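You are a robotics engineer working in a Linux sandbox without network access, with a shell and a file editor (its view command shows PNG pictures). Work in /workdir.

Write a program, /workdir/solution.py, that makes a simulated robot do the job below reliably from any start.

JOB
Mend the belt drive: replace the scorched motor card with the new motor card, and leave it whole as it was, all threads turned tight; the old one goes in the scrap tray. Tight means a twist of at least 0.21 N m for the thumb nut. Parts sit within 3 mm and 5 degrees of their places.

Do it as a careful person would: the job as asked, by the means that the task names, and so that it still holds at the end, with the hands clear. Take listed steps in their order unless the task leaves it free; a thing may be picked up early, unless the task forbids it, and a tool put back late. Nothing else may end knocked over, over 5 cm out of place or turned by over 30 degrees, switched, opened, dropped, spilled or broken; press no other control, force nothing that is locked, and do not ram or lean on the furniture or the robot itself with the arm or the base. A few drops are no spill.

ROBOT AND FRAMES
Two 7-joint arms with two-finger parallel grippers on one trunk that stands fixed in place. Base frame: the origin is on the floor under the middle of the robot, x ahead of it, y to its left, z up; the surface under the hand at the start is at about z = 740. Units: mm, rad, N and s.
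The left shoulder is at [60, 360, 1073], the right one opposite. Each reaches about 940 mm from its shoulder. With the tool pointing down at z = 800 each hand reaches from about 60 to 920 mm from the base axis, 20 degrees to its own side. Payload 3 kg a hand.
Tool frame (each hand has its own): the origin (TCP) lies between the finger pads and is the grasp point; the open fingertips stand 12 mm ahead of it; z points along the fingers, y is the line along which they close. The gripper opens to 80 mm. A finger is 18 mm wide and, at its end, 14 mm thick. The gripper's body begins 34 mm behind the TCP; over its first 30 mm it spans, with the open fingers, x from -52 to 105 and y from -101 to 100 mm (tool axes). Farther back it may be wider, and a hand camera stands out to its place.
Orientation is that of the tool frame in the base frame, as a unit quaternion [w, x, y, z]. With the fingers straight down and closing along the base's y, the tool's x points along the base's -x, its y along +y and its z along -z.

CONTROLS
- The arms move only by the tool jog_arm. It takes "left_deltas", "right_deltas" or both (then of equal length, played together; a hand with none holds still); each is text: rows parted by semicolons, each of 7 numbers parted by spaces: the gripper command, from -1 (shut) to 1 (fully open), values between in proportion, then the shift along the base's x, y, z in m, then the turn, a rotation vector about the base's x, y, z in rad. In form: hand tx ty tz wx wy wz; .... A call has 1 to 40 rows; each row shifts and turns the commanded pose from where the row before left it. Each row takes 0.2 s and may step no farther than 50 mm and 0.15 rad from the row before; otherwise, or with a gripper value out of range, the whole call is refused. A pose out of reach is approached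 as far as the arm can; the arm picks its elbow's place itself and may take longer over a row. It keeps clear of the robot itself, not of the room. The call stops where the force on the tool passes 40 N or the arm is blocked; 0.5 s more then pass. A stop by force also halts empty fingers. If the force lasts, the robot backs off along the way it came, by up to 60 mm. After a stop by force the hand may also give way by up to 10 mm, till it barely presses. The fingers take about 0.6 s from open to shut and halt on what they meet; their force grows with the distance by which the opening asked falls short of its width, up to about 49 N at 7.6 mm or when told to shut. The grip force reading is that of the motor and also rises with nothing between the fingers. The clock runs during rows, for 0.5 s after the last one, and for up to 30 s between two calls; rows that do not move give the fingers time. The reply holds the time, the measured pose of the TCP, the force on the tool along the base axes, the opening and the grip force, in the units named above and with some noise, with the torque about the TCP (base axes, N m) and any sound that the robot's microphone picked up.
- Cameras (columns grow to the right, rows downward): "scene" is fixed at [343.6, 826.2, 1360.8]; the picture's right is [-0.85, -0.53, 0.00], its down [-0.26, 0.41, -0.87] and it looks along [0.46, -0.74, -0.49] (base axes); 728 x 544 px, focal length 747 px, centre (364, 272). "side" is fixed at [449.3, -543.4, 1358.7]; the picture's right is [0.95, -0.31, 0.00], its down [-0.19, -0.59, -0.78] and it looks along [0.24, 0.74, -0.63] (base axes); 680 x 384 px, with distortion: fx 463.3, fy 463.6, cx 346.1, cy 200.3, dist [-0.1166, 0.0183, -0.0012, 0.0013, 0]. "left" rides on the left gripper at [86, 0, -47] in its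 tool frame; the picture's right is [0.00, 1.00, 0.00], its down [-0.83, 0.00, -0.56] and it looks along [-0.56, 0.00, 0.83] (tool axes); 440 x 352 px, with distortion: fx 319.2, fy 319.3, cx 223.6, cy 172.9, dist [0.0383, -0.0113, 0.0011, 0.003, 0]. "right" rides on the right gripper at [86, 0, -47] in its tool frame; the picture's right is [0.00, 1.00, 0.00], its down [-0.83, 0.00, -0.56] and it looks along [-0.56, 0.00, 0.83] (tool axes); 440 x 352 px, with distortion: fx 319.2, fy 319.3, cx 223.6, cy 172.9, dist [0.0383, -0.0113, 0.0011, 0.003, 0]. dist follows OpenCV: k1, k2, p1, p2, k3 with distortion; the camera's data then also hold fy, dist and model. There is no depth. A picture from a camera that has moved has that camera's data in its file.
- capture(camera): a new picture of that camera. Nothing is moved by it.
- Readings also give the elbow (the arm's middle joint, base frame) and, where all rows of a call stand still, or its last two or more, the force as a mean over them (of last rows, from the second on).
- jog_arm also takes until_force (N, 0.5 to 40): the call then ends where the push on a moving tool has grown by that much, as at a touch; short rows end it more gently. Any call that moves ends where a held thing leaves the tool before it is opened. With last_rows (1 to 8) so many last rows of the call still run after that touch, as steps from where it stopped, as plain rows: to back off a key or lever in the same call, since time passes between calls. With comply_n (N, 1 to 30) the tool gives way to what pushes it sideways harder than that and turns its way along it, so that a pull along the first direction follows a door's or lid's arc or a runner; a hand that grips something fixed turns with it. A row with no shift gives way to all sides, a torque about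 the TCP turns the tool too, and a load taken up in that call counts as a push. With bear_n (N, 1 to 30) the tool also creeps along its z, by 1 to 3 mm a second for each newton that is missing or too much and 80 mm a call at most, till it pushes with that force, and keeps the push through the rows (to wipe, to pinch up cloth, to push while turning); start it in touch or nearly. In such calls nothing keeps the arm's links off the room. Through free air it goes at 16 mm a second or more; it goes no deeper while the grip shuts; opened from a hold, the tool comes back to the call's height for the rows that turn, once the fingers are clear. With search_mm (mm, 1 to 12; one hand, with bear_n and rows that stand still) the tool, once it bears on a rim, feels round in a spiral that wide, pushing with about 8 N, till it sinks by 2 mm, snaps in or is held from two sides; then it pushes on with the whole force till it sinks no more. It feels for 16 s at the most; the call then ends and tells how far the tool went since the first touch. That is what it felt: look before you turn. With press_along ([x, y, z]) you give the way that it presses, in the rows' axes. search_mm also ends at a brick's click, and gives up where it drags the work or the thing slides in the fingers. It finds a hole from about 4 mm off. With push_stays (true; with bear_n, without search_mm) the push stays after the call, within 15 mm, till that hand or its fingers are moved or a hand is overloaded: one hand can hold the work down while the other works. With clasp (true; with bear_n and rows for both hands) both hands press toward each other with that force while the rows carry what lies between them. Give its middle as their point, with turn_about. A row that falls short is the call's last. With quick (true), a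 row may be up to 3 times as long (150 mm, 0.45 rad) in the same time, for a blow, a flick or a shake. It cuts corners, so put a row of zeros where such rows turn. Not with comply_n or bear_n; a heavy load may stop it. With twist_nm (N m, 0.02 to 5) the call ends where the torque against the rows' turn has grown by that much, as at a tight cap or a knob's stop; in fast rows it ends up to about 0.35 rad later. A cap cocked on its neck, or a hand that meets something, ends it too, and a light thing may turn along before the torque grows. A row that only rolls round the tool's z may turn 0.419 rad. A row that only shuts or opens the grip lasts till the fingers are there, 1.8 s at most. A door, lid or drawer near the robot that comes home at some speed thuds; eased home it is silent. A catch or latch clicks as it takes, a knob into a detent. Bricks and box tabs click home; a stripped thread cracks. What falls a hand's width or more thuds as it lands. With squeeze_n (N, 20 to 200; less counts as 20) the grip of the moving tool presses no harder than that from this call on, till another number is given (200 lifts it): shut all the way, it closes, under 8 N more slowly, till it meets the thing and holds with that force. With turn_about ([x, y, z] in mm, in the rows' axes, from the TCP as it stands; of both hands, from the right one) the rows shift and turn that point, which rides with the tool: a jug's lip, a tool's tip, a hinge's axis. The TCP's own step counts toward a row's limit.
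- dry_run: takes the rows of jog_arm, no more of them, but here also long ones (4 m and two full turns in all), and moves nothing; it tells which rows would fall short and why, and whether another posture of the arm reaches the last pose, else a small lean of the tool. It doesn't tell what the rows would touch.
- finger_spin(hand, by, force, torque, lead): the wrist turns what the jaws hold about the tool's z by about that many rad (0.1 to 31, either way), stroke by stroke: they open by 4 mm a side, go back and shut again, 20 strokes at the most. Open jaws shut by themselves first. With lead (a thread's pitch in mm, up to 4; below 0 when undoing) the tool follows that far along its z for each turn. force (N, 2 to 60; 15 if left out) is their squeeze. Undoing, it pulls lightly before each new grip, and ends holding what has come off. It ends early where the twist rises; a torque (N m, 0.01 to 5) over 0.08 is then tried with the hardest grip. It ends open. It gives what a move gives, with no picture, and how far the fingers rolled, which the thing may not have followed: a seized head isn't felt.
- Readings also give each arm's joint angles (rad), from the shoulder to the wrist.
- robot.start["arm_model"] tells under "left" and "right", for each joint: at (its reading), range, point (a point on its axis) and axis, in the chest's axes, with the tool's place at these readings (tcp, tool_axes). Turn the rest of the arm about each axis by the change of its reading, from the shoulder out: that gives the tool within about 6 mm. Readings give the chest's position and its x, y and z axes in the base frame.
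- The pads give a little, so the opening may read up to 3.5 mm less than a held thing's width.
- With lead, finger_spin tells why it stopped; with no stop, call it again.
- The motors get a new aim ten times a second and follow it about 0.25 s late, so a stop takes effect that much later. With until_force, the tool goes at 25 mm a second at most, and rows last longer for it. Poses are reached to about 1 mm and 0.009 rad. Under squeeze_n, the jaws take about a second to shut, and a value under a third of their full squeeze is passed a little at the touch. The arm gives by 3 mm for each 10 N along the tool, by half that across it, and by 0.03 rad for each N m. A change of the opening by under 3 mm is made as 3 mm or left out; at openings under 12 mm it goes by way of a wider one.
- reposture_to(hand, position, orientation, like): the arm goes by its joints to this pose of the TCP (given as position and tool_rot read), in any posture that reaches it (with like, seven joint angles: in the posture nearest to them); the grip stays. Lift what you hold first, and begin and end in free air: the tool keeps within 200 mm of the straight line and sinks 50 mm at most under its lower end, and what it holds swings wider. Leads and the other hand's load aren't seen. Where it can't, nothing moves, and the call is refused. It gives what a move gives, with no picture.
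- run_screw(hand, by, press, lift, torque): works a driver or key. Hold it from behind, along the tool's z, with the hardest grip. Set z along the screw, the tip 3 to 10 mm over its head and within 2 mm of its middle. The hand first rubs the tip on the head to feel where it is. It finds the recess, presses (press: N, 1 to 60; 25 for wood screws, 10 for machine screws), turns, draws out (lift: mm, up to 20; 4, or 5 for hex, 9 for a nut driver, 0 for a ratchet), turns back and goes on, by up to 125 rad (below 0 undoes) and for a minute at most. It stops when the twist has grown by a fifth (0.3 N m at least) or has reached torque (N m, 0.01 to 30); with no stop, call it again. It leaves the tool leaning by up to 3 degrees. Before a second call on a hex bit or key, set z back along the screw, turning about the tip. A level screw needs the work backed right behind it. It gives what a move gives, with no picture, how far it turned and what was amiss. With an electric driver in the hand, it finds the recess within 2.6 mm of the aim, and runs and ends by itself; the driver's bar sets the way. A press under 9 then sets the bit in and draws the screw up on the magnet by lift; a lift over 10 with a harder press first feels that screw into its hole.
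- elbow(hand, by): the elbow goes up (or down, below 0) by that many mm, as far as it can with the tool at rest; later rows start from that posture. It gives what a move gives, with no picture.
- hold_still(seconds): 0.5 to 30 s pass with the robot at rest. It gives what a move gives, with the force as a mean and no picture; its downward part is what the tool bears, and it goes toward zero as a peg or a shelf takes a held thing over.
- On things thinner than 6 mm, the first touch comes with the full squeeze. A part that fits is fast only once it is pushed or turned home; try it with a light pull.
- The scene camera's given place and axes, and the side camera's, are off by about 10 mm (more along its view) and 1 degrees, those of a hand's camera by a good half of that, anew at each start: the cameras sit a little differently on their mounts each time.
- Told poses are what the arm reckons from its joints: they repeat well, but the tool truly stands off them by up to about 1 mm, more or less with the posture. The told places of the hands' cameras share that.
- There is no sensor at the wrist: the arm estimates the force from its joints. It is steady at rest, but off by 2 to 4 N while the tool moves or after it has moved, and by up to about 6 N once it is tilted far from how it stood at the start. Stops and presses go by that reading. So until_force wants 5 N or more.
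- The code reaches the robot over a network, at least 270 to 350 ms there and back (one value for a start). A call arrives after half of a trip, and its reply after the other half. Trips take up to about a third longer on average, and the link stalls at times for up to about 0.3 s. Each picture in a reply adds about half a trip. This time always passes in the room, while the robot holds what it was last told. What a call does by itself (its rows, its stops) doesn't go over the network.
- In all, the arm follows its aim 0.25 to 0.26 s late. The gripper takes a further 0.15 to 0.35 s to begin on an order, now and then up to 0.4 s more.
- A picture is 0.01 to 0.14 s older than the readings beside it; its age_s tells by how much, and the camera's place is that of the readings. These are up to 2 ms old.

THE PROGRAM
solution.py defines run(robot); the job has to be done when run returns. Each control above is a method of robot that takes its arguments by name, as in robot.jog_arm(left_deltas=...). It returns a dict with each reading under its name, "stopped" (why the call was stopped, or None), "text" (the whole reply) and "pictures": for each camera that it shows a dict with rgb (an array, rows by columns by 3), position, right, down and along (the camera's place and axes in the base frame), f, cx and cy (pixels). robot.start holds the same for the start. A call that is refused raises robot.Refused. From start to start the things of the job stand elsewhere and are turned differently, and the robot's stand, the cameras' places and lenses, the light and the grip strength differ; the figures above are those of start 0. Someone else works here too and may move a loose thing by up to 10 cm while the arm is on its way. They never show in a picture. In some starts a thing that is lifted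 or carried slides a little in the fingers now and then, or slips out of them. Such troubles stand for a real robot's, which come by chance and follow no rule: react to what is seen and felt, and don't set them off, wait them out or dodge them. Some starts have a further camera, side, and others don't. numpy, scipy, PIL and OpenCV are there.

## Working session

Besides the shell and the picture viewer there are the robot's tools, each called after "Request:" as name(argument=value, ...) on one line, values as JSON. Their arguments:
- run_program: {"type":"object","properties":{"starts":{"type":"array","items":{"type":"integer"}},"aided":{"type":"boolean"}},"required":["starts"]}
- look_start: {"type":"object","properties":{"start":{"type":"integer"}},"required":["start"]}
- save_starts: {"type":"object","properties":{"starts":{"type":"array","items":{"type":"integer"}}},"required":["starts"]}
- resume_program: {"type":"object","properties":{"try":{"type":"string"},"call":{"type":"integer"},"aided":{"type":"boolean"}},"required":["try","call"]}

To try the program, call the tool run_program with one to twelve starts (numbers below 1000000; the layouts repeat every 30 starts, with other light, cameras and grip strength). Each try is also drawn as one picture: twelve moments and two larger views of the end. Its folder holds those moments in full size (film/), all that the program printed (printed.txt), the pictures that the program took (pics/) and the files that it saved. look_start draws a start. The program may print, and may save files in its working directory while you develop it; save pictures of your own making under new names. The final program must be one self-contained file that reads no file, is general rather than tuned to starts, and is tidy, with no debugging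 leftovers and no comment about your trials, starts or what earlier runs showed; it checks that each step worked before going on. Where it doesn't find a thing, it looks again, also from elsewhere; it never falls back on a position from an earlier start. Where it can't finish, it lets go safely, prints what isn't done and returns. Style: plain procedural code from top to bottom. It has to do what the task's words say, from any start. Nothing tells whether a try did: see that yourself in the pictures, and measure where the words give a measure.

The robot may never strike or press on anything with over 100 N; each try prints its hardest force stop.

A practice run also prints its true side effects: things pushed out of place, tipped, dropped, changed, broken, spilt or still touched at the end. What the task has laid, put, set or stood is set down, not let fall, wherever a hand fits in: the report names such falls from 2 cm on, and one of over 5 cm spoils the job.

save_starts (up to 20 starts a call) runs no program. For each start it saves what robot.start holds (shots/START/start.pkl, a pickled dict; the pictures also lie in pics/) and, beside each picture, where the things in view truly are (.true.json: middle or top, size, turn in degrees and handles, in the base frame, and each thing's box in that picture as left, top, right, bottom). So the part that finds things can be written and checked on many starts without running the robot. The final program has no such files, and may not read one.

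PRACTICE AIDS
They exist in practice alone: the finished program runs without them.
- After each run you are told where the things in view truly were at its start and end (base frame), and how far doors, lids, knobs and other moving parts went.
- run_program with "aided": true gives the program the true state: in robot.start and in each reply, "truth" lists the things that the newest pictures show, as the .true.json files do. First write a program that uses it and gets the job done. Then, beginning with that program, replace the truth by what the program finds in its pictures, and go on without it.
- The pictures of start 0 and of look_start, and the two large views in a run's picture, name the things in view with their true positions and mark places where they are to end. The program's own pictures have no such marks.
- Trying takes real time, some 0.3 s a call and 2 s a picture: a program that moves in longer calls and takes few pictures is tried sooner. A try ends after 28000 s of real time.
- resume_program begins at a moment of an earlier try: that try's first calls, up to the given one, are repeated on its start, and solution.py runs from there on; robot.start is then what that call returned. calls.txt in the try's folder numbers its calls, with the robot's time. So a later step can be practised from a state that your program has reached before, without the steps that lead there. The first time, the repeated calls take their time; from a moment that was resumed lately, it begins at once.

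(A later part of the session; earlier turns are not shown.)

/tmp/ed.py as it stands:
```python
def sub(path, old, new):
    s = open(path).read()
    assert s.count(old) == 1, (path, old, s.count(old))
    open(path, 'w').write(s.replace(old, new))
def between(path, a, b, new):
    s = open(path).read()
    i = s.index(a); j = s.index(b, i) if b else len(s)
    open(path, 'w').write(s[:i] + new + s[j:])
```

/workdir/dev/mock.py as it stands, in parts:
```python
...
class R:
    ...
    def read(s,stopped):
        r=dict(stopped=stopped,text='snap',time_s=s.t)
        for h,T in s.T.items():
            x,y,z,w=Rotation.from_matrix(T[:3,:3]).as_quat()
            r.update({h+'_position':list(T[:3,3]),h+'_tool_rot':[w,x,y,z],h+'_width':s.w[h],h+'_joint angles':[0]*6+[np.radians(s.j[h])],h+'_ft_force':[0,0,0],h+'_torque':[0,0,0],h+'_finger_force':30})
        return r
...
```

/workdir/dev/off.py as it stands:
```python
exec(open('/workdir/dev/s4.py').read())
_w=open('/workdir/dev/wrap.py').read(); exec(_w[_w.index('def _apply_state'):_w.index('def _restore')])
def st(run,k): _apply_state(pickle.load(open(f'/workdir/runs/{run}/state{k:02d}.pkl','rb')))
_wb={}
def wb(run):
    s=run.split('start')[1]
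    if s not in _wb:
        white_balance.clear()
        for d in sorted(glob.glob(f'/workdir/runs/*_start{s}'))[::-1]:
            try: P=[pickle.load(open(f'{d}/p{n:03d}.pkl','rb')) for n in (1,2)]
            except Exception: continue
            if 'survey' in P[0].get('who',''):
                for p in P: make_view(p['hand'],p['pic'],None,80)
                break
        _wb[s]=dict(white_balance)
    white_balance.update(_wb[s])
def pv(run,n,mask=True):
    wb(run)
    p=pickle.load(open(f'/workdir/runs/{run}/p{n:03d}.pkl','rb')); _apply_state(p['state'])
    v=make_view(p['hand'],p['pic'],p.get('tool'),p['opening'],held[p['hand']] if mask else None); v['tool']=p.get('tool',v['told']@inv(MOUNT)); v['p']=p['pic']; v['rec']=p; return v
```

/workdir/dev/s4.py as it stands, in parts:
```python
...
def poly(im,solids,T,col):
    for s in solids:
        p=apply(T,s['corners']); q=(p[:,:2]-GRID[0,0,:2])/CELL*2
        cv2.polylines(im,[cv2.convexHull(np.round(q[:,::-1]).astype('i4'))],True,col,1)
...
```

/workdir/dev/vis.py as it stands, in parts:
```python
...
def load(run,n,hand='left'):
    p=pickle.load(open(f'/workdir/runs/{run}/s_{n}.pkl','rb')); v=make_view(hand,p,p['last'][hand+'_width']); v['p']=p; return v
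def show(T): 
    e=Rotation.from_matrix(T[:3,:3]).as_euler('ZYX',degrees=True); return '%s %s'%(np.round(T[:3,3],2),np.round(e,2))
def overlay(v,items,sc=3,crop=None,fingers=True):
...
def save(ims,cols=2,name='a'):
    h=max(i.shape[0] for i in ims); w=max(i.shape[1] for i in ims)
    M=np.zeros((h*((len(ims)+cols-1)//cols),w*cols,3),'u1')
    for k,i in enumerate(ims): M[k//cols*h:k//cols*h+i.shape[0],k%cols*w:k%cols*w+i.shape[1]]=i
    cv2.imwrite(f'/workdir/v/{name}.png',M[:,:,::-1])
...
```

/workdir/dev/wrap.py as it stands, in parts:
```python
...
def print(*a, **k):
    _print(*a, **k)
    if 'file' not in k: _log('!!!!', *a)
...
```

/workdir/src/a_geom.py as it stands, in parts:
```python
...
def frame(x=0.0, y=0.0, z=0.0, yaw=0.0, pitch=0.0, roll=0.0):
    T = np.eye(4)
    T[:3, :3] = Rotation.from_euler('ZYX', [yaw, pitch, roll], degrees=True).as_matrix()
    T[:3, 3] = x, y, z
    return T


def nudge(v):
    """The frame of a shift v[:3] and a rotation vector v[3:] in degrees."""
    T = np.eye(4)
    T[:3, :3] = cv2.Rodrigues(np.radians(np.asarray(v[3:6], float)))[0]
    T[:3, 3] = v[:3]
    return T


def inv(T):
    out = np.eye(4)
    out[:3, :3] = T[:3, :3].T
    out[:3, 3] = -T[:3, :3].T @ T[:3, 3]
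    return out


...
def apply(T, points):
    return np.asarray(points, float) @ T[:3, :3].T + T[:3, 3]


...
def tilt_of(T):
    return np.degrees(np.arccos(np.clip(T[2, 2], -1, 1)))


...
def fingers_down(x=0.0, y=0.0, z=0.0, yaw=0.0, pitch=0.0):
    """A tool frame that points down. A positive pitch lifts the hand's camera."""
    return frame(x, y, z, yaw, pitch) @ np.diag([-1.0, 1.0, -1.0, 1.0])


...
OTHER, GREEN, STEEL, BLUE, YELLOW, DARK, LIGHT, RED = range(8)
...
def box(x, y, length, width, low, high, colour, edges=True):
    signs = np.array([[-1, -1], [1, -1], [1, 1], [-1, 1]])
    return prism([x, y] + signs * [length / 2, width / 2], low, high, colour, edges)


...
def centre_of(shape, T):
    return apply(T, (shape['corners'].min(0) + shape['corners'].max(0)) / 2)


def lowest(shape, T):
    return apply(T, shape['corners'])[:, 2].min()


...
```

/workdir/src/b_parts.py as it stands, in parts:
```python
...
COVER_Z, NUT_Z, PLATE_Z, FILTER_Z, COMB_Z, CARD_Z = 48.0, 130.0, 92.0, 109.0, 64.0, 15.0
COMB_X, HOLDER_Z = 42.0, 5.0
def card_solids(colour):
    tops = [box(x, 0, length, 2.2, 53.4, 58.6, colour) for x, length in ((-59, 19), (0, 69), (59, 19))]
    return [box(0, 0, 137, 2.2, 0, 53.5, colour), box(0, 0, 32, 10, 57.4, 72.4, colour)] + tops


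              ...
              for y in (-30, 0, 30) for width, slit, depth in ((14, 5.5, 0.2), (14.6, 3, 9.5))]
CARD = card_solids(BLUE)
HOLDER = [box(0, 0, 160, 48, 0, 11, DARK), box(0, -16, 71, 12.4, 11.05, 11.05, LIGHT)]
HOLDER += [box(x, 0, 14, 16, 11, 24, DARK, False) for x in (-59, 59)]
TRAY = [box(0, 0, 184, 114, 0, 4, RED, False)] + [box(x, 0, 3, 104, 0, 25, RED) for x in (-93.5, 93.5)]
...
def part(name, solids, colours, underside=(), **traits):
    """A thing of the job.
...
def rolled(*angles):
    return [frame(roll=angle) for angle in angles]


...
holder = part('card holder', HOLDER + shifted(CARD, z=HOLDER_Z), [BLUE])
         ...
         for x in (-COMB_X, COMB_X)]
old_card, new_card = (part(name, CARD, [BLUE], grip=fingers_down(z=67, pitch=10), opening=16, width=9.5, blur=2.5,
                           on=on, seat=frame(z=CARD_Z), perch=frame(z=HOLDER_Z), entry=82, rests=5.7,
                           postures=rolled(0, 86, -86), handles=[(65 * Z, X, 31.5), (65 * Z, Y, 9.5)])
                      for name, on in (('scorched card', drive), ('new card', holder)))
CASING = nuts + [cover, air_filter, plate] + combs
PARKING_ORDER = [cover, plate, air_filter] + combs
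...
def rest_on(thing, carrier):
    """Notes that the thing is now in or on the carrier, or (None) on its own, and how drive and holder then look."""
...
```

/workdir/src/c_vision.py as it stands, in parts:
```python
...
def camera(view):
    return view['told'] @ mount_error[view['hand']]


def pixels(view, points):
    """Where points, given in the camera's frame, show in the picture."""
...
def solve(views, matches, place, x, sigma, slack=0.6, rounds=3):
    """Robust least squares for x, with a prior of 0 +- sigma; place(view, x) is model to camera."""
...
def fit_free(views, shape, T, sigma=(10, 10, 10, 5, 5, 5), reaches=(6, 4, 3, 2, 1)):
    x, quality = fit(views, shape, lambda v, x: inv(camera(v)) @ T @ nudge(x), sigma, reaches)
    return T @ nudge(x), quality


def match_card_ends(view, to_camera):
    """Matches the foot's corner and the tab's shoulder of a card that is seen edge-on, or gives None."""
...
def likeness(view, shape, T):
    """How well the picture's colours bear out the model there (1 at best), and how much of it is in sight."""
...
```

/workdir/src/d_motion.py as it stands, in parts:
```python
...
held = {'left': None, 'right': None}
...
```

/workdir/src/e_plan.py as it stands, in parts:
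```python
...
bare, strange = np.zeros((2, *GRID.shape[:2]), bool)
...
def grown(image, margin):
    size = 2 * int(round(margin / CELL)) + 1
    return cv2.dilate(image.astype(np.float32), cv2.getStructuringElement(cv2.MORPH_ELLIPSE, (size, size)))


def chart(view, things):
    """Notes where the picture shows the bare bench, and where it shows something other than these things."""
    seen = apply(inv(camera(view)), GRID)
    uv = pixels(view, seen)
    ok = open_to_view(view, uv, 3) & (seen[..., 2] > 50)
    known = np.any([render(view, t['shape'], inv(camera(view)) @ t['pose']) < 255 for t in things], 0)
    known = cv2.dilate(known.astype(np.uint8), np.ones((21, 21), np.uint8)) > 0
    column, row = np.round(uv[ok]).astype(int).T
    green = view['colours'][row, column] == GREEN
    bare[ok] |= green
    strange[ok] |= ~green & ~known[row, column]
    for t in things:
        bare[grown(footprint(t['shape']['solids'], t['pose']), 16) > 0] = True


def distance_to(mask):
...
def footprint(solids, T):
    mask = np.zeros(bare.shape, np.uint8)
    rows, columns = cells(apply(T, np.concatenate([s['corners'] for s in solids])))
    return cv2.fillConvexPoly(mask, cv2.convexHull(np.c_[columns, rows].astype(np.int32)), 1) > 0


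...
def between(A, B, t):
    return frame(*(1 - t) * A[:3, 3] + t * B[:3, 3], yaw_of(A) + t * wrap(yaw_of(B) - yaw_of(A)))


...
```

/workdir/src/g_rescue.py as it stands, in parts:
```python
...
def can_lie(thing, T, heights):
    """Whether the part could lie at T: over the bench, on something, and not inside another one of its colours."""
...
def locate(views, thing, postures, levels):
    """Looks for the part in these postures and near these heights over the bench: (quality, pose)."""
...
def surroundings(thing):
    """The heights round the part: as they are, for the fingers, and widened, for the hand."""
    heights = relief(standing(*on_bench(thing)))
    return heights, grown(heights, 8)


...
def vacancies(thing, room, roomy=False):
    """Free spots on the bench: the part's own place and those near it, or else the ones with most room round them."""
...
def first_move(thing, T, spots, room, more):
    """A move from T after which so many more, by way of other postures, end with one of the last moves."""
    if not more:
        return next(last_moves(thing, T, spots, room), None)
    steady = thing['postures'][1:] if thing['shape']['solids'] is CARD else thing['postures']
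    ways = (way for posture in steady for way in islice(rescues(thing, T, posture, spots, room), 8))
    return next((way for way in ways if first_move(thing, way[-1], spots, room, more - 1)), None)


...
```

```bash
cd /workdir; cat > dev/t13.py <<'E'
exec(open('/workdir/dev/off.py').read())
items=pickle.load(open('/workdir/dev/carditems.pkl','rb'))
cnt={}; R=[]
for run,n,l in items:
    if run<'020': continue
    cnt[run]=cnt.get(run,0)+1
    if cnt[run]>7 or 'new' not in l: continue
    try: v=pv(run,n,False)
    except Exception as e: continue
    hand=v['hand']; hold=held[hand]
    if not hold or 'grip' not in hold: continue
    def place(view,x): return inv(camera(view)) @ view['tool'] @ nudge(x) @ inv(hold['grip'])
    m=match_card_ends(v,place(v,np.zeros(6)))
    if m is None: print('none',run,n); continue
    sg=np.sign(m['points'][0,0])
    rows=pixels(v,apply(place(v,np.zeros(6)),[[68.5*sg,0,0],[68.5*sg,0,58.6],[16*sg,0,57.4]]))[:,1]
    s=solve([v],[m],place,np.zeros(6),np.array([.4,.01,10,.01,5,.01]))
    R.append((*(m['target'][0,1]-rows[:2]),m['target'][1,1]-rows[2],*s[[0,2,4]]))
    if abs(s[4])>1 or abs(s[2])>2 or rows[1]<rows[0]: print(run,n,np.array(R[-1]).round(1))
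R=np.array(R); print(len(R)); print(np.percentile(R,[5,25,50,75,95],axis=0))
E
python dev/t13.py; tail -30 runs/030_start74/log.txt | cut -c1-170; ls runs/030_start74/state*|tail -2
```

```text
021_start46 42 [ -4.3 -20.1  -1.1   0.    0.5   1.2]
021_start47 60 [ -7.2 -26.2 -28.1   0.   10.5   0.2]
021_start47 61 [ -7.2 -26.2 -28.1   0.   10.5   0.2]
022_start36 43 [ -3.6 -30.1  -2.    0.    0.8   1.1]
022_start36 44 [ -3.6 -30.1  -2.    0.    0.8   1.1]
022_start36 46 [ -3.6 -30.1  -2.    0.    0.8   1.1]
022_start47 48 [ -3.2 -21.7   0.7   0.   -0.2   1. ]
022_start48 43 [ -4.  -29.4  -2.7   0.    0.9   1. ]
027_start44 47 [ -4.  -15.5  -1.5   0.    0.7   1.2]
027_start47 46 [ -5.  -24.5  -2.1   0.    0.8   1.4]
027_start55 44 [ -3.7 -12.6   0.6   0.   -0.1   1.1]
028_start68 44 [ -6.  -13.7  -0.2   0.    0.2   1.5]
028_start68 45 [ -5.2 -13.7  -1.    0.    0.4   1.3]
028_start68 47 [ -5.8 -12.4   3.4   0.   -0.8   1.6]
028_start68 48 [ -6.9 -14.3   0.3   0.    0.1   1.8]
028_start71 46 [ -5.1 -22.2  -1.5   0.    0.5   1.3]
030_start74 48 [ -4.3 -15.3  -1.8   0.    0.8   1.3]
030_start74 49 [ 8.7 -1.8 -1.2 -0.   0.5 -3. ]
030_start74 50 [ 8.9 -1.2 -0.4 -0.   0.1 -3. ]
030_start74 51 [11.1  0.4 -1.4 -0.   0.5 -3.8]
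030_start78 50 [ -5.8 -10.   -0.7   0.    0.3   1.7]
030_start78 51 [-4.2 -9.1 -2.   0.   0.8  1.1]
030_start79 45 [ -3.8 -16.2   1.2   0.   -0.3   1.2]
030_start80 46 [ -4.9 -34.8  -6.3   0.    2.1   1.1]
106
[[ -5.62 -30.36  -2.82  -0.    -0.88  -0.49]
 [ -3.18 -24.78  -1.78   0.    -0.25   0.03]
 [ -1.81 -19.62  -0.49   0.     0.21   0.48]
 [ -0.06 -13.68   0.72   0.     0.6    0.81]
 [  1.49  -3.69   2.52   0.01   0.93   1.32]]
#1434 2632/5156 l go<settle<lower [661.2, -28.3, 893.1] y-99 l5 e -1.6 -1.0 -0.2|-0.6 0.1 -0.5 F 1 -1 1 Tz -0.01 w 9.2 43.2 j21 43 17 -55 
#1435 2633/5159 l go<settle<lower [663.6, -27.3, 894.8] y-99 l6 e 0.8 -0.0 1.5|0.4 -0.1 -0.1 F 1 -0 1 Tz 0.02 w 9.2 42.8 j21 43 17 -55 
#1436 2634/5161 l go<settle<lower [662.3, -27.0, 893.1] y-99 l5 e -0.5 0.3 -0.2|-0.3 -0.1 -0.1 F 2 -1 1 Tz 0.02 w 9.2 43.4 j21 43 17 -55 
#1437 2636/5164 l go<settle<lower [663.2, -27.8, 893.0] y-99 l5 e 0.4 -0.5 -0.3|0.2 0.3 -0.1 F 1 -0 1 Tz 0.06 w 9.2 43.0 j21 44 17 -55 
#1438 2641/5174 l feel<sink<lower [663.5, -27.0, 865.8] y-99 l5 e 0.3 0.8 50.8|-0.7 -0.1 -0.1 F 2 -1 -0 Tz 0.04 w 9.2 43.3 j21 46 16 -55 ['stopped in row 21 (left hand): 
#1439 2643/5178 l feel<sink<lower [663.7, -26.6, 865.5] y-99 l5 e 0.2 0.4 50.5|0.2 -0.1 0.1 F 1 -0 1 Tz 0.06 w 9.2 42.6 j21 46 16 -55 ['stopped in row 5 (left hand): FORC
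#1440 2644/5181 l go<lower<put [662.2, -28.1, 893.4] y-99 l6 e -0.6 -0.8 0.1|0.5 0.1 -0.1 F 0 0 -0 Tz -0.09 w 9.2 43.1 j21 44 17 -55 
#1441 PIC 214 left measure_grasp<lower<put
   grasp new card [  3.51  -0.   -10.39   0.     4.7   -0.  ] ['0.47', '0.45', '0.50', '0.39'] (662.5 -25.1 837.1|-98.6 0.5 -0.2)
     TRUE motor card [658.0, -56.0, 868.0] -98.0 42 [795.0, 941.0]
     TRUE scorched motor card [810.0, -217.0, 747.0] -58.0 86 [740.0, 755.0]
#1442 2646/5184 l go<settle<lower [660.3, -29.7, 893.5] y-98 l5 e 1.3 0.5 0.2|-0.0 -0.4 0.7 F 5 -0 -1 Tz 0.18 w 9.2 43.1 j21 43 17 -54 
#1443 2647/5187 l go<settle<lower [660.2, -30.1, 894.7] y-99 l5 e 1.2 0.1 1.4|-0.5 -0.1 -0.1 F 5 0 3 Tz 0.34 w 9.2 43.2 j21 43 17 -55 
#1444 2648/5190 l go<settle<lower [658.9, -30.4, 894.1] y-98 l5 e -0.1 -0.2 0.8|-0.0 -0.2 0.6 F 6 -2 3 Tz 0.57 w 9.2 42.8 j21 43 17 -54 
#1445 2649/5193 l go<settle<lower [659.7, -30.2, 893.5] y-98 l5 e 0.7 -0.0 0.2|0.0 0.3 0.1 F 7 -2 3 Tz 0.64 w 9.2 43.0 j21 43 17 -55 
#1446 2651/5196 l feel<sink<lower [659.9, -29.8, 891.7] y-98 l5 e 0.2 0.4 76.7|-0.0 -0.2 -0.0 F 6 -2 -0 Tz 0.45 w 9.2 42.6 j21 43 17 -54 ['stopped in row 4 (left hand): F
#1447 2653/5201 l feel<sink<lower [659.7, -30.0, 890.8] y-98 l6 e -0.2 -0.2 75.8|0.2 0.1 0.0 F 6 -3 -3 Tz 0.5 w 9.2 42.9 j21 44 17 -54 ['stopped in row 6 (left hand): FOR
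#1448 2654/5203 l go<lower<put [657.8, -30.0, 892.3] y-99 l6 e -1.2 0.2 -1.0|0.5 -0.0 -0.3 F 8 -2 -2 Tz 0.58 w 9.2 43.0 j21 43 17 -54 
!!!! Setback: the new card does not come to rest in its place.
==== STEP 13 withdraw  t=2654 call=1448
#1449 2658/5211 l feel<recover<withdraw [655.4, -30.7, 968.0] y-100 l5 e -2.4 -0.7 1.1|-0.3 0.2 -0.9 F -0 -1 -1 Tz -0.07 w 9.2 42.9 j21 38 18 -57 
!!!! Setback: there is no room to put the new card down.
!!!! Setback: there is no room to put the new card down.
!!!! Setback: there is no room to put the new card down.
!!!! Setback: there is no room to put the new card down.
!!!! Setback: there is no room to put the new card down.
!!!! Setback: there is no room to put the new card down.
!!!! Setback: there is no room to put the new card down.
!!!! Setback: there is no room to put the new card down.
!!!! Not done: fit the new card; refit the card comb; refit the card comb; refit the fan plate; refit the air filter; refit the cover; refit a thumb nut; refit a thumb nu
runs/030_start74/state12.pkl
runs/030_start74/state13.pkl
```

```bash
cd /workdir; cat > dev/t14.py <<'E'
exec(open('/workdir/dev/off.py').read())
def draw(thing,extra=()):
    room=surroundings(thing); h=room[0]
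    im=np.stack([h*1.5,bare*70+h*0,h*1.5],-1).clip(0,255).astype('u1'); im=cv2.resize(im,None,fx=2,fy=2,interpolation=cv2.INTER_NEAREST)
    for solids,T,c in extra: poly(im,solids,T,c)
    return np.ascontiguousarray(im[::-1,::-1][60:350,40:740])
if sys.argv[0].endswith('t14.py'):
  ims=[]
  for s in range(72,84):
    st(f'030_start{s}',12)
    rest_on(new_card,None); new_card['pose']=holder['pose']
    room=surroundings(new_card); sp=vacancies(new_card,room); sp2=vacancies(new_card,room,True)
    print(s,len(sp),len(sp2), sp2 and show(sp2[0]))
    ims.append(draw(new_card,[([box(0,0,153,88,0,1,0)],T,(255,255,0)) for T in sp2[:1]]))
  save(ims,3)
E
python dev/t14.py
```

```text
72 591 591 [788. 636. 740.] [-180.    0.    0.]
73 505 505 [644. 636. 740.] [-180.    0.    0.]
74 228 228 [1028.  348.  740.] [-180.    0.    0.]
75 388 388 [788. 588. 740.] [-180.    0.    0.]
76 432 432 [644. 636. 740.] [-180.    0.    0.]
77 376 376 [692. 180. 740.] [-180.    0.    0.]
78 404 404 [644. 684. 740.] [-180.    0.    0.]
79 403 403 [644. 204. 740.] [-180.    0.    0.]
80 384 384 [860. 564. 740.] [-180.    0.    0.]
81 539 539 [932. 492. 740.] [-180.    0.    0.]
82 600 600 [908. 660. 740.] [-180.    0.    0.]
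83 244 244 [812. 540. 740.] [-180.    0.    0.]
```

View /workdir/v/a.png

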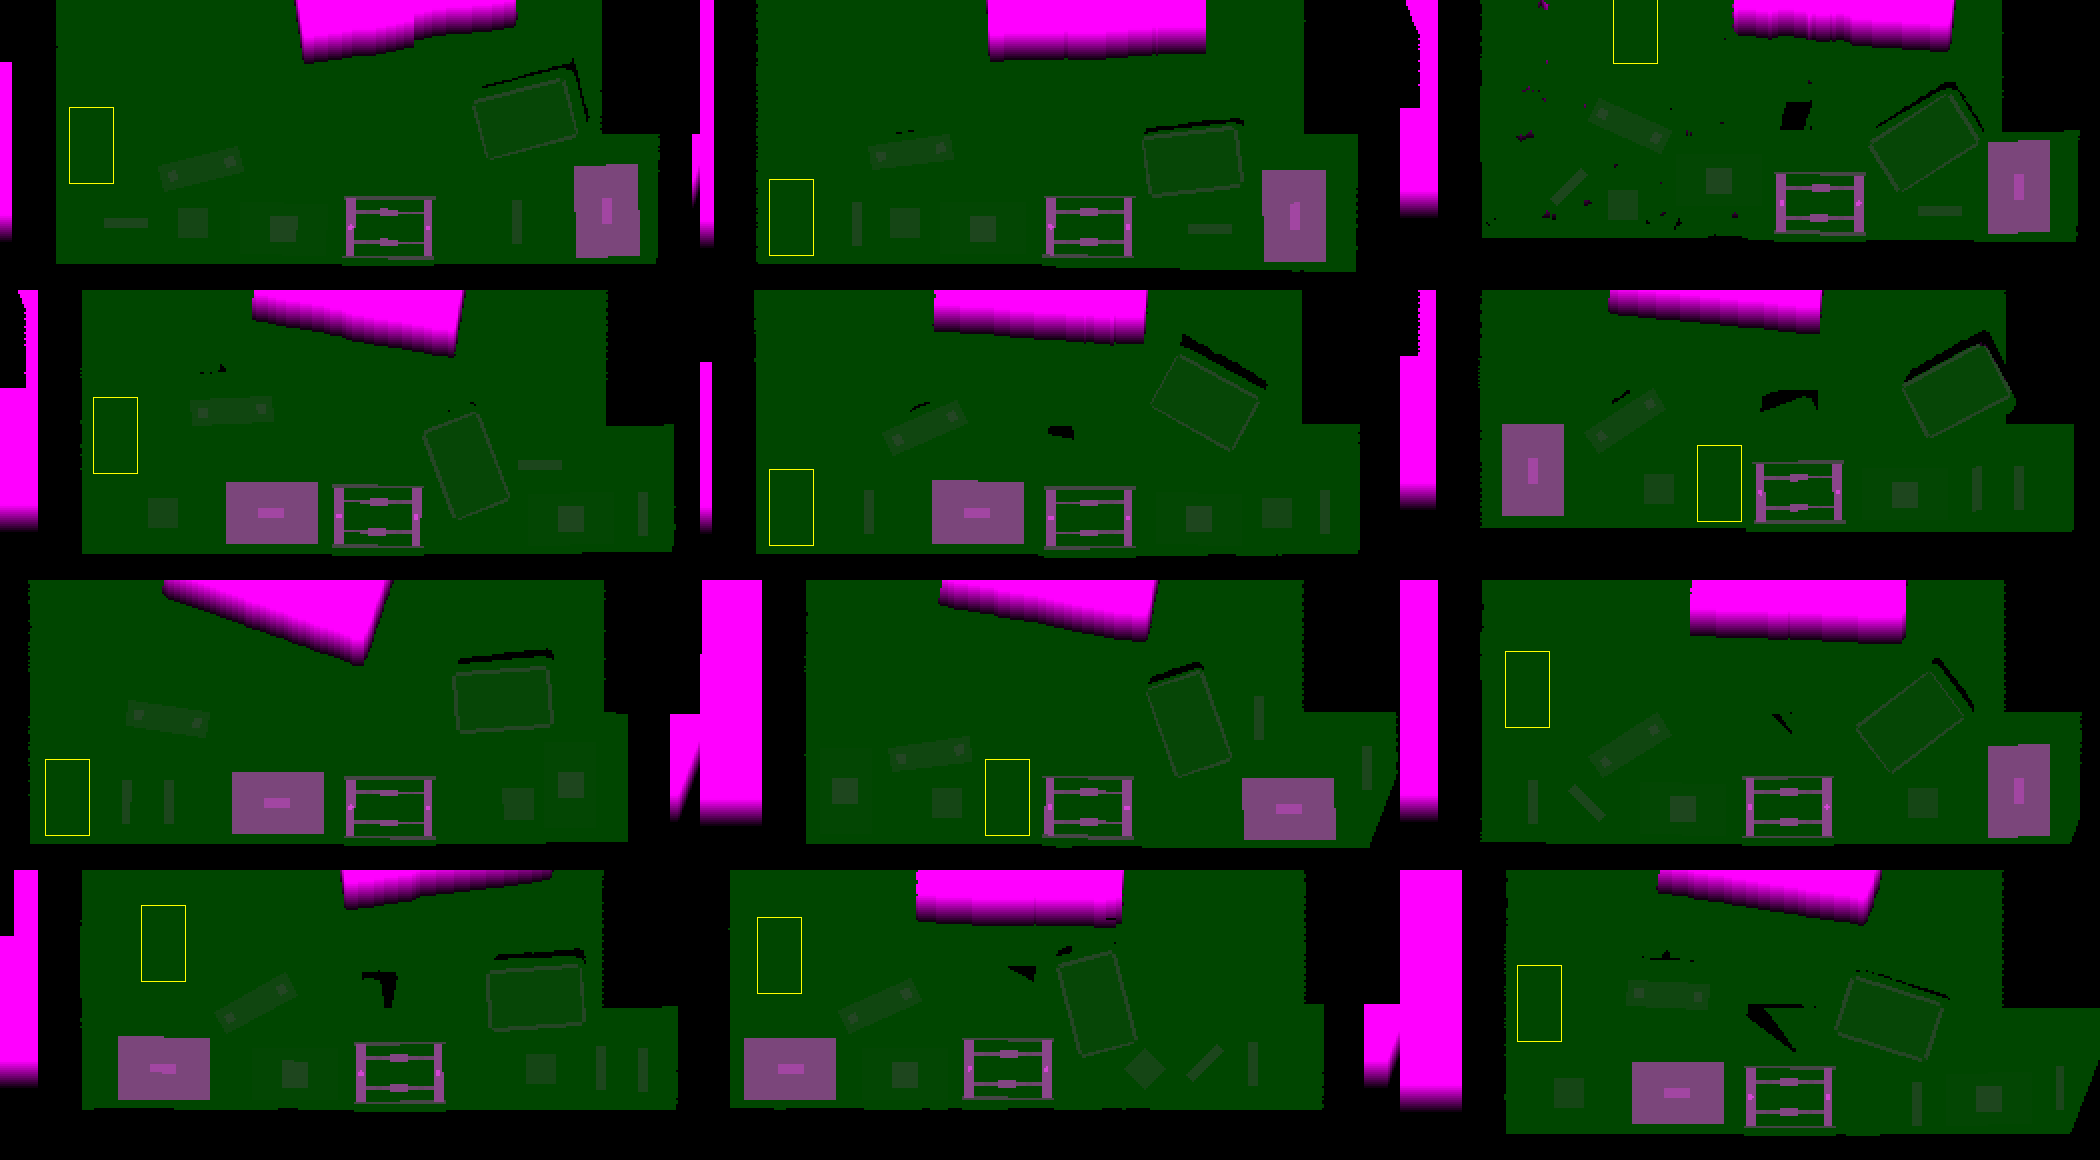

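```bash
cd /workdir; python - <<'E'
exec(open('/tmp/ed.py').read())
sub('/workdir/src/e_plan.py',"""        bare[grown(footprint(t['shape']['solids'], t['pose']), 16) > 0] = True
""","""        bare[grown(footprint(t['shape']['solids'], t['pose']), 16) > 0] = True
    bare[grown(grown(bare, 24) == 0, 24) == 0] = True
""")
sub('/workdir/src/b_parts.py',"CARD = card_solids(BLUE)\n","CARD = card_solids(BLUE)\nCARD_CONTACTS = [box(0, 0, 76, 1.6, -6, 0, YELLOW)]\n")
between('/workdir/src/b_parts.py',"old_card, new_card = (part(","CASING =","""old_card, new_card = (part(name, CARD, [BLUE], CARD_CONTACTS, grip=fingers_down(z=67, pitch=10), opening=16, width=9.5,
                           blur=2.5, on=on, seat=frame(z=CARD_Z), perch=frame(z=HOLDER_Z), entry=82, rests=5.7,
                           postures=rolled(0, 86, -86, 108, -108, 65, -65),
                           handles=[(69 * Z, X, 31.5), (67 * Z, Y, 9.5)])
                      for name, on in (('scorched card', drive), ('new card', holder)))
""")
sub('/workdir/src/g_rescue.py',"thing['postures'][1:] if thing['shape']['solids'] is CARD","thing['postures'][1:3] if thing['shape']['solids'] is CARD")
E
grep -h -A14 'new card slipped' runs/022_start44/log.txt runs/021_start47/log.txt | grep -E 'PIC|TRUE motor|locate' | cut -c1-150
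cat > dev/t15.py <<'E'
exec(open('/workdir/dev/off.py').read())
ims=[]
for run,ns in [a.split(':') for a in sys.argv[1:]]:
    ns=[int(n) for n in ns.split(',')]
    ks=sorted(glob.glob(f'/workdir/runs/{run}/state*.pkl')); st(run,int(ks[-1][-6:-4]))
    V=[pv(run,n) for n in ns]; t0=time.time()
    q,T=locate(V,new_card,new_card['postures'],(0,60,120))
    t=[t for v in V for t in v['rec']['truth'] or [] if t['name']=='motor card'][-1:]
    print(run,'%.2f'%q,show(T),'centre',centre_of(new_card['shape'],T),'tilt %.0f'%tilt_of(T),'low %.1f'%lowest(new_card['all_round'],T),'| true',[(t['centre'],t['yaw'],t['tilt']) for t in t],'%.0fs'%(time.time()-t0))
    for v in V:
        u=pixels(v,apply(inv(camera(v)),centre_of(new_card['shape'],T)))
        im=overlay(v,[(new_card['all_round'],T)],3); ims.append(cv2.getRectSubPix(im,(600,480),tuple(map(float,u*3))))
save(ims,3)
E
python dev/t15.py 030_start75:46,47,48 030_start75:49,50,51
```

```text
#443 PIC 90 left look_round<find_part<make_ready
#445 PIC 91 left look_round<find_part<make_ready
#447 PIC 92 left look_round<find_part<make_ready
   locate new card 3 3 0.73 (859.6 284.6 741.1|56.7 0.0 -86.0)
     TRUE motor card [826.0, 307.0, 763.0] -122.0 119 [736.0, 790.0]
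#585 PIC 108 left look_round<find_part<make_ready
#587 PIC 109 left look_round<find_part<make_ready
#589 PIC 110 left look_round<find_part<make_ready
   locate new card 3 3 0.76 (818.5 361.6 750.9|123.8 3.4 -0.1)
     TRUE motor card [817.0, 364.0, 785.0] -57.0 4 [745.0, 826.0]
030_start75 0.70 [849.62 321.71 741.22] [ 90.08   0.   -86.  ] centre [813.5  321.65 743.74] tilt 86 low 740.0 | true [([813.0, 324.0, 758.0], -90.0, 110)] 15s
030_start75 0.64 [829.38 265.22 741.22] [ 75.79   0.   -86.  ] centre [794.38 274.09 743.74] tilt 86 low 740.0 | true [([794.0, 276.0, 755.0], -104.0, 103)] 15s
```

View /workdir/v/a.png

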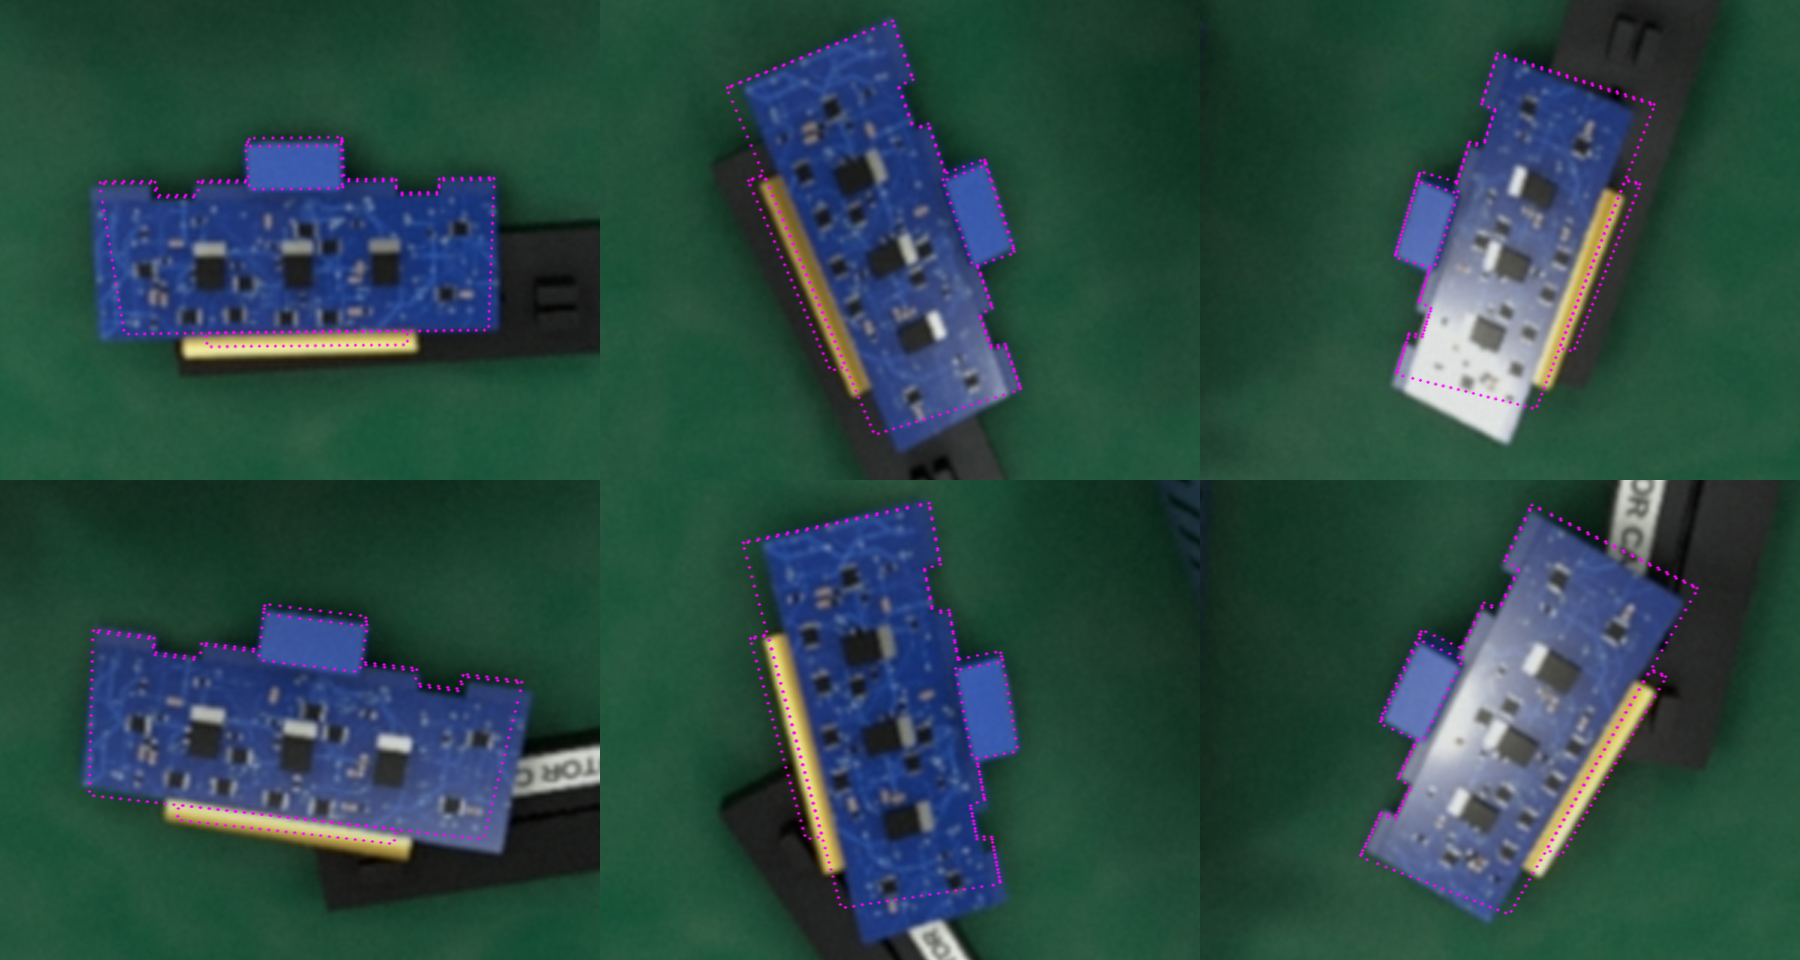

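```bash
cd /workdir; cat > dev/t16.py <<'E'
exec(open('/workdir/dev/off.py').read())
for run,ns in [a.split(':') for a in sys.argv[1:]]:
    ns=[int(n) for n in ns.split(',')]
    ks=sorted(glob.glob(f'/workdir/runs/{run}/state*.pkl')); st(run,int(ks[-1][-6:-4]))
    V=[pv(run,n) for n in ns]; sh=new_card['all_round']
    q,T=locate(V,new_card,new_card['postures'][:3],(0,))
    print(run,'%.2f'%q,show(T))
    for r in (0,10,20,30):
      for p in (0,-8,8):
        S=T@frame(z=65)@frame(roll=r*np.sign(T[2,1]))@frame(yaw=p)@frame(z=-65)
        S,e=fit_free(V,sh,S,(10,10,10,15,15,15))
        print(r,p,show(S),'e %.2f'%e,np.array([likeness(v,sh,S)[0] for v in V]),'low %.1f'%lowest(sh,S),can_lie(new_card,S,surroundings(new_card)[1]),centre_of(new_card['shape'],S))
E
python dev/t16.py 030_start75:46,47,48 030_start75:49,50,51 022_start44:90,91,92
```

```text
030_start75 0.70 [849.62 321.71 741.22] [ 90.08   0.   -86.  ]
0 0 [849.94 321.78 752.23] [ 90.34   0.4  -95.36] e 0.58 [0.8  0.65 0.26] low 740.4 True [813.9  321.54 748.85]
0 -8 [850.54 322.65 748.85] [ 91.25  -3.3  -93.99] e 0.56 [0.81 0.65 0.28] low 737.9 True [814.43 322.01 746.33]
0 8 [849.95 321.62 751.1 ] [ 90.16   1.04 -93.95] e 0.58 [0.81 0.66 0.26] low 740.8 True [813.83 321.48 748.61]
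10 0 [849.5  321.91 756.59] [  90.61   -0.61 -100.22] e 0.59 [0.78 0.65 0.27] low 738.7 True [813.87 321.6  750.16]
10 -8 [850.3  322.65 751.53] [ 91.34  -3.97 -96.75] e 0.56 [0.81 0.65 0.27] low 737.0 True [814.35 322.1  747.29]
10 8 [849.23 321.48 757.87] [  89.95    2.25 -100.35] e 0.62 [0.77 0.64 0.26] low 739.3 True [813.61 321.26 751.37]
20 0 [847.77 322.02 766.63] [  89.63    3.52 -106.76] e 0.62 [0.71 0.66 0.24] low 740.0 True [813.11 321.6  756.21]
20 -8 [847.77 322.04 766.62] [  89.64    3.49 -106.71] e 0.62 [0.71 0.66 0.24] low 740.1 True [813.1  321.62 756.23]
20 8 [847.78 322.01 766.6 ] [  89.63    3.53 -106.76] e 0.62 [0.71 0.66 0.24] low 740.0 True [813.11 321.6  756.19]
30 0 [837.77 320.72 786.49] [  90.21   -0.8  -128.03] e 0.59 [0.72 0.78 0.28] low 737.7 True [809.26 320.93 764.19]
30 -8 [837.67 320.6  787.25] [  90.2    -0.97 -128.21] e 0.57 [0.71 0.78 0.28] low 738.3 True [809.23 320.88 764.86]
30 8 [837.85 320.71 786.45] [  90.16   -0.76 -127.95] e 0.58 [0.72 0.78 0.28] low 737.8 True [809.3  320.93 764.19]
030_start75 0.64 [829.38 265.22 741.22] [ 75.79   0.   -86.  ]
0 0 [829.5  266.24 743.28] [ 76.15  -7.05 -85.64] e 0.63 [0.74 0.75 0.32] low 733.8 True [794.38 274.55 746.01]
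0 -8 [829.53 266.31 743.24] [ 76.18  -7.24 -85.67] e 0.63 [0.74 0.76 0.32] low 733.5 True [794.39 274.6  745.95]
0 8 [829.49 266.11 743.37] [ 76.11  -6.71 -85.8 ] e 0.63 [0.74 0.75 0.32] low 734.3 True [794.37 274.47 746.  ]
10 0 [828.49 264.35 759.88] [  75.95   -6.62 -101.74] e 0.68 [0.61 0.72 0.26] low 738.5 True [794.31 273.77 752.57]
10 -8 [828.48 264.36 759.9 ] [  75.96   -6.64 -101.74] e 0.68 [0.61 0.72 0.26] low 738.6 True [794.31 273.78 752.58]
10 8 [828.57 264.15 759.26] [  75.82   -6.27 -101.64] e 0.68 [0.61 0.71 0.27] low 738.1 True [794.39 273.61 752.  ]
20 0 [828.46 264.36 760.02] [  75.98   -6.64 -101.88] e 0.68 [0.61 0.72 0.26] low 738.5 True [794.3  273.78 752.62]
20 -8 [828.46 264.36 760.03] [  75.98   -6.65 -101.88] e 0.68 [0.61 0.72 0.26] low 738.5 True [794.3  273.78 752.63]
20 8 [828.46 264.37 760.04] [  75.98   -6.64 -101.88] e 0.68 [0.6  0.72 0.26] low 738.5 True [794.3  273.79 752.64]
30 0 [819.7  264.77 777.22] [  76.08   -6.63 -124.36] e 0.45 [0.59 0.87 0.3 ] low 730.7 True [791.26 274.24 756.92]
30 -8 [819.69 264.72 777.26] [  76.09   -6.77 -124.34] e 0.45 [0.59 0.87 0.3 ] low 730.7 True [791.25 274.24 756.98]
30 8 [820.33 266.64 775.03] [  76.03   -2.63 -124.01] e 0.43 [0.61 0.87 0.32] low 729.7 True [791.43 274.78 754.81]
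022_start44 0.73 [859.48 284.41 741.22] [ 56.58   0.   -86.  ]
0 0 [858.01 284.98 745.46] [ 56.06   1.66 -85.97] e 0.58 [0.88 0.47 0.84] low 742.4 True [828.09 305.2  748.  ]
0 -8 [858.32 287.23 747.99] [ 57.72  -3.24 -85.34] e 0.60 [0.88 0.49 0.83] low 743.0 True [827.72 306.36 750.93]
0 8 [857.78 284.15 744.62] [ 55.51   3.49 -86.05] e 0.58 [0.87 0.46 0.84] low 739.4 True [828.1  304.72 747.1 ]
10 0 [857.97 285.44 746.26] [ 56.42   0.64 -85.89] e 0.57 [0.88 0.47 0.84] low 744.4 True [827.9  305.44 748.85]
10 -8 [858.5  287.65 748.28] [ 57.97  -4.07 -85.3 ] e 0.60 [0.88 0.5  0.83] low 742.3 True [827.8  306.61 751.23]
10 8 [857.88 284.02 753.73] [ 55.25   6.34 -95.55] e 0.48 [0.81 0.45 0.79] low 739.4 True [828.06 304.24 750.24]
20 0 [853.03 288.06 779.99] [  58.1    -4.94 -116.67] e 0.62 [0.68 0.55 0.63] low 741.8 True [826.31 306.34 763.8 ]
20 -8 [853.03 288.05 779.99] [  58.09   -4.94 -116.67] e 0.62 [0.68 0.55 0.63] low 741.8 True [826.31 306.34 763.8 ]
20 8 [853.04 288.06 779.98] [  58.09   -4.93 -116.65] e 0.62 [0.68 0.55 0.63] low 741.8 True [826.31 306.34 763.8 ]
30 0 [853.02 288.06 780.04] [  58.09   -4.94 -116.74] e 0.62 [0.68 0.55 0.63] low 741.8 True [826.31 306.34 763.81]
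30 -8 [853.02 288.06 780.04] [  58.1    -4.95 -116.73] e 0.62 [0.68 0.55 0.63] low 741.8 True [826.31 306.34 763.81]
30 8 [853.02 288.07 780.04] [  58.08   -4.92 -116.74] e 0.62 [0.68 0.55 0.63] low 741.8 True [826.31 306.34 763.81]
```

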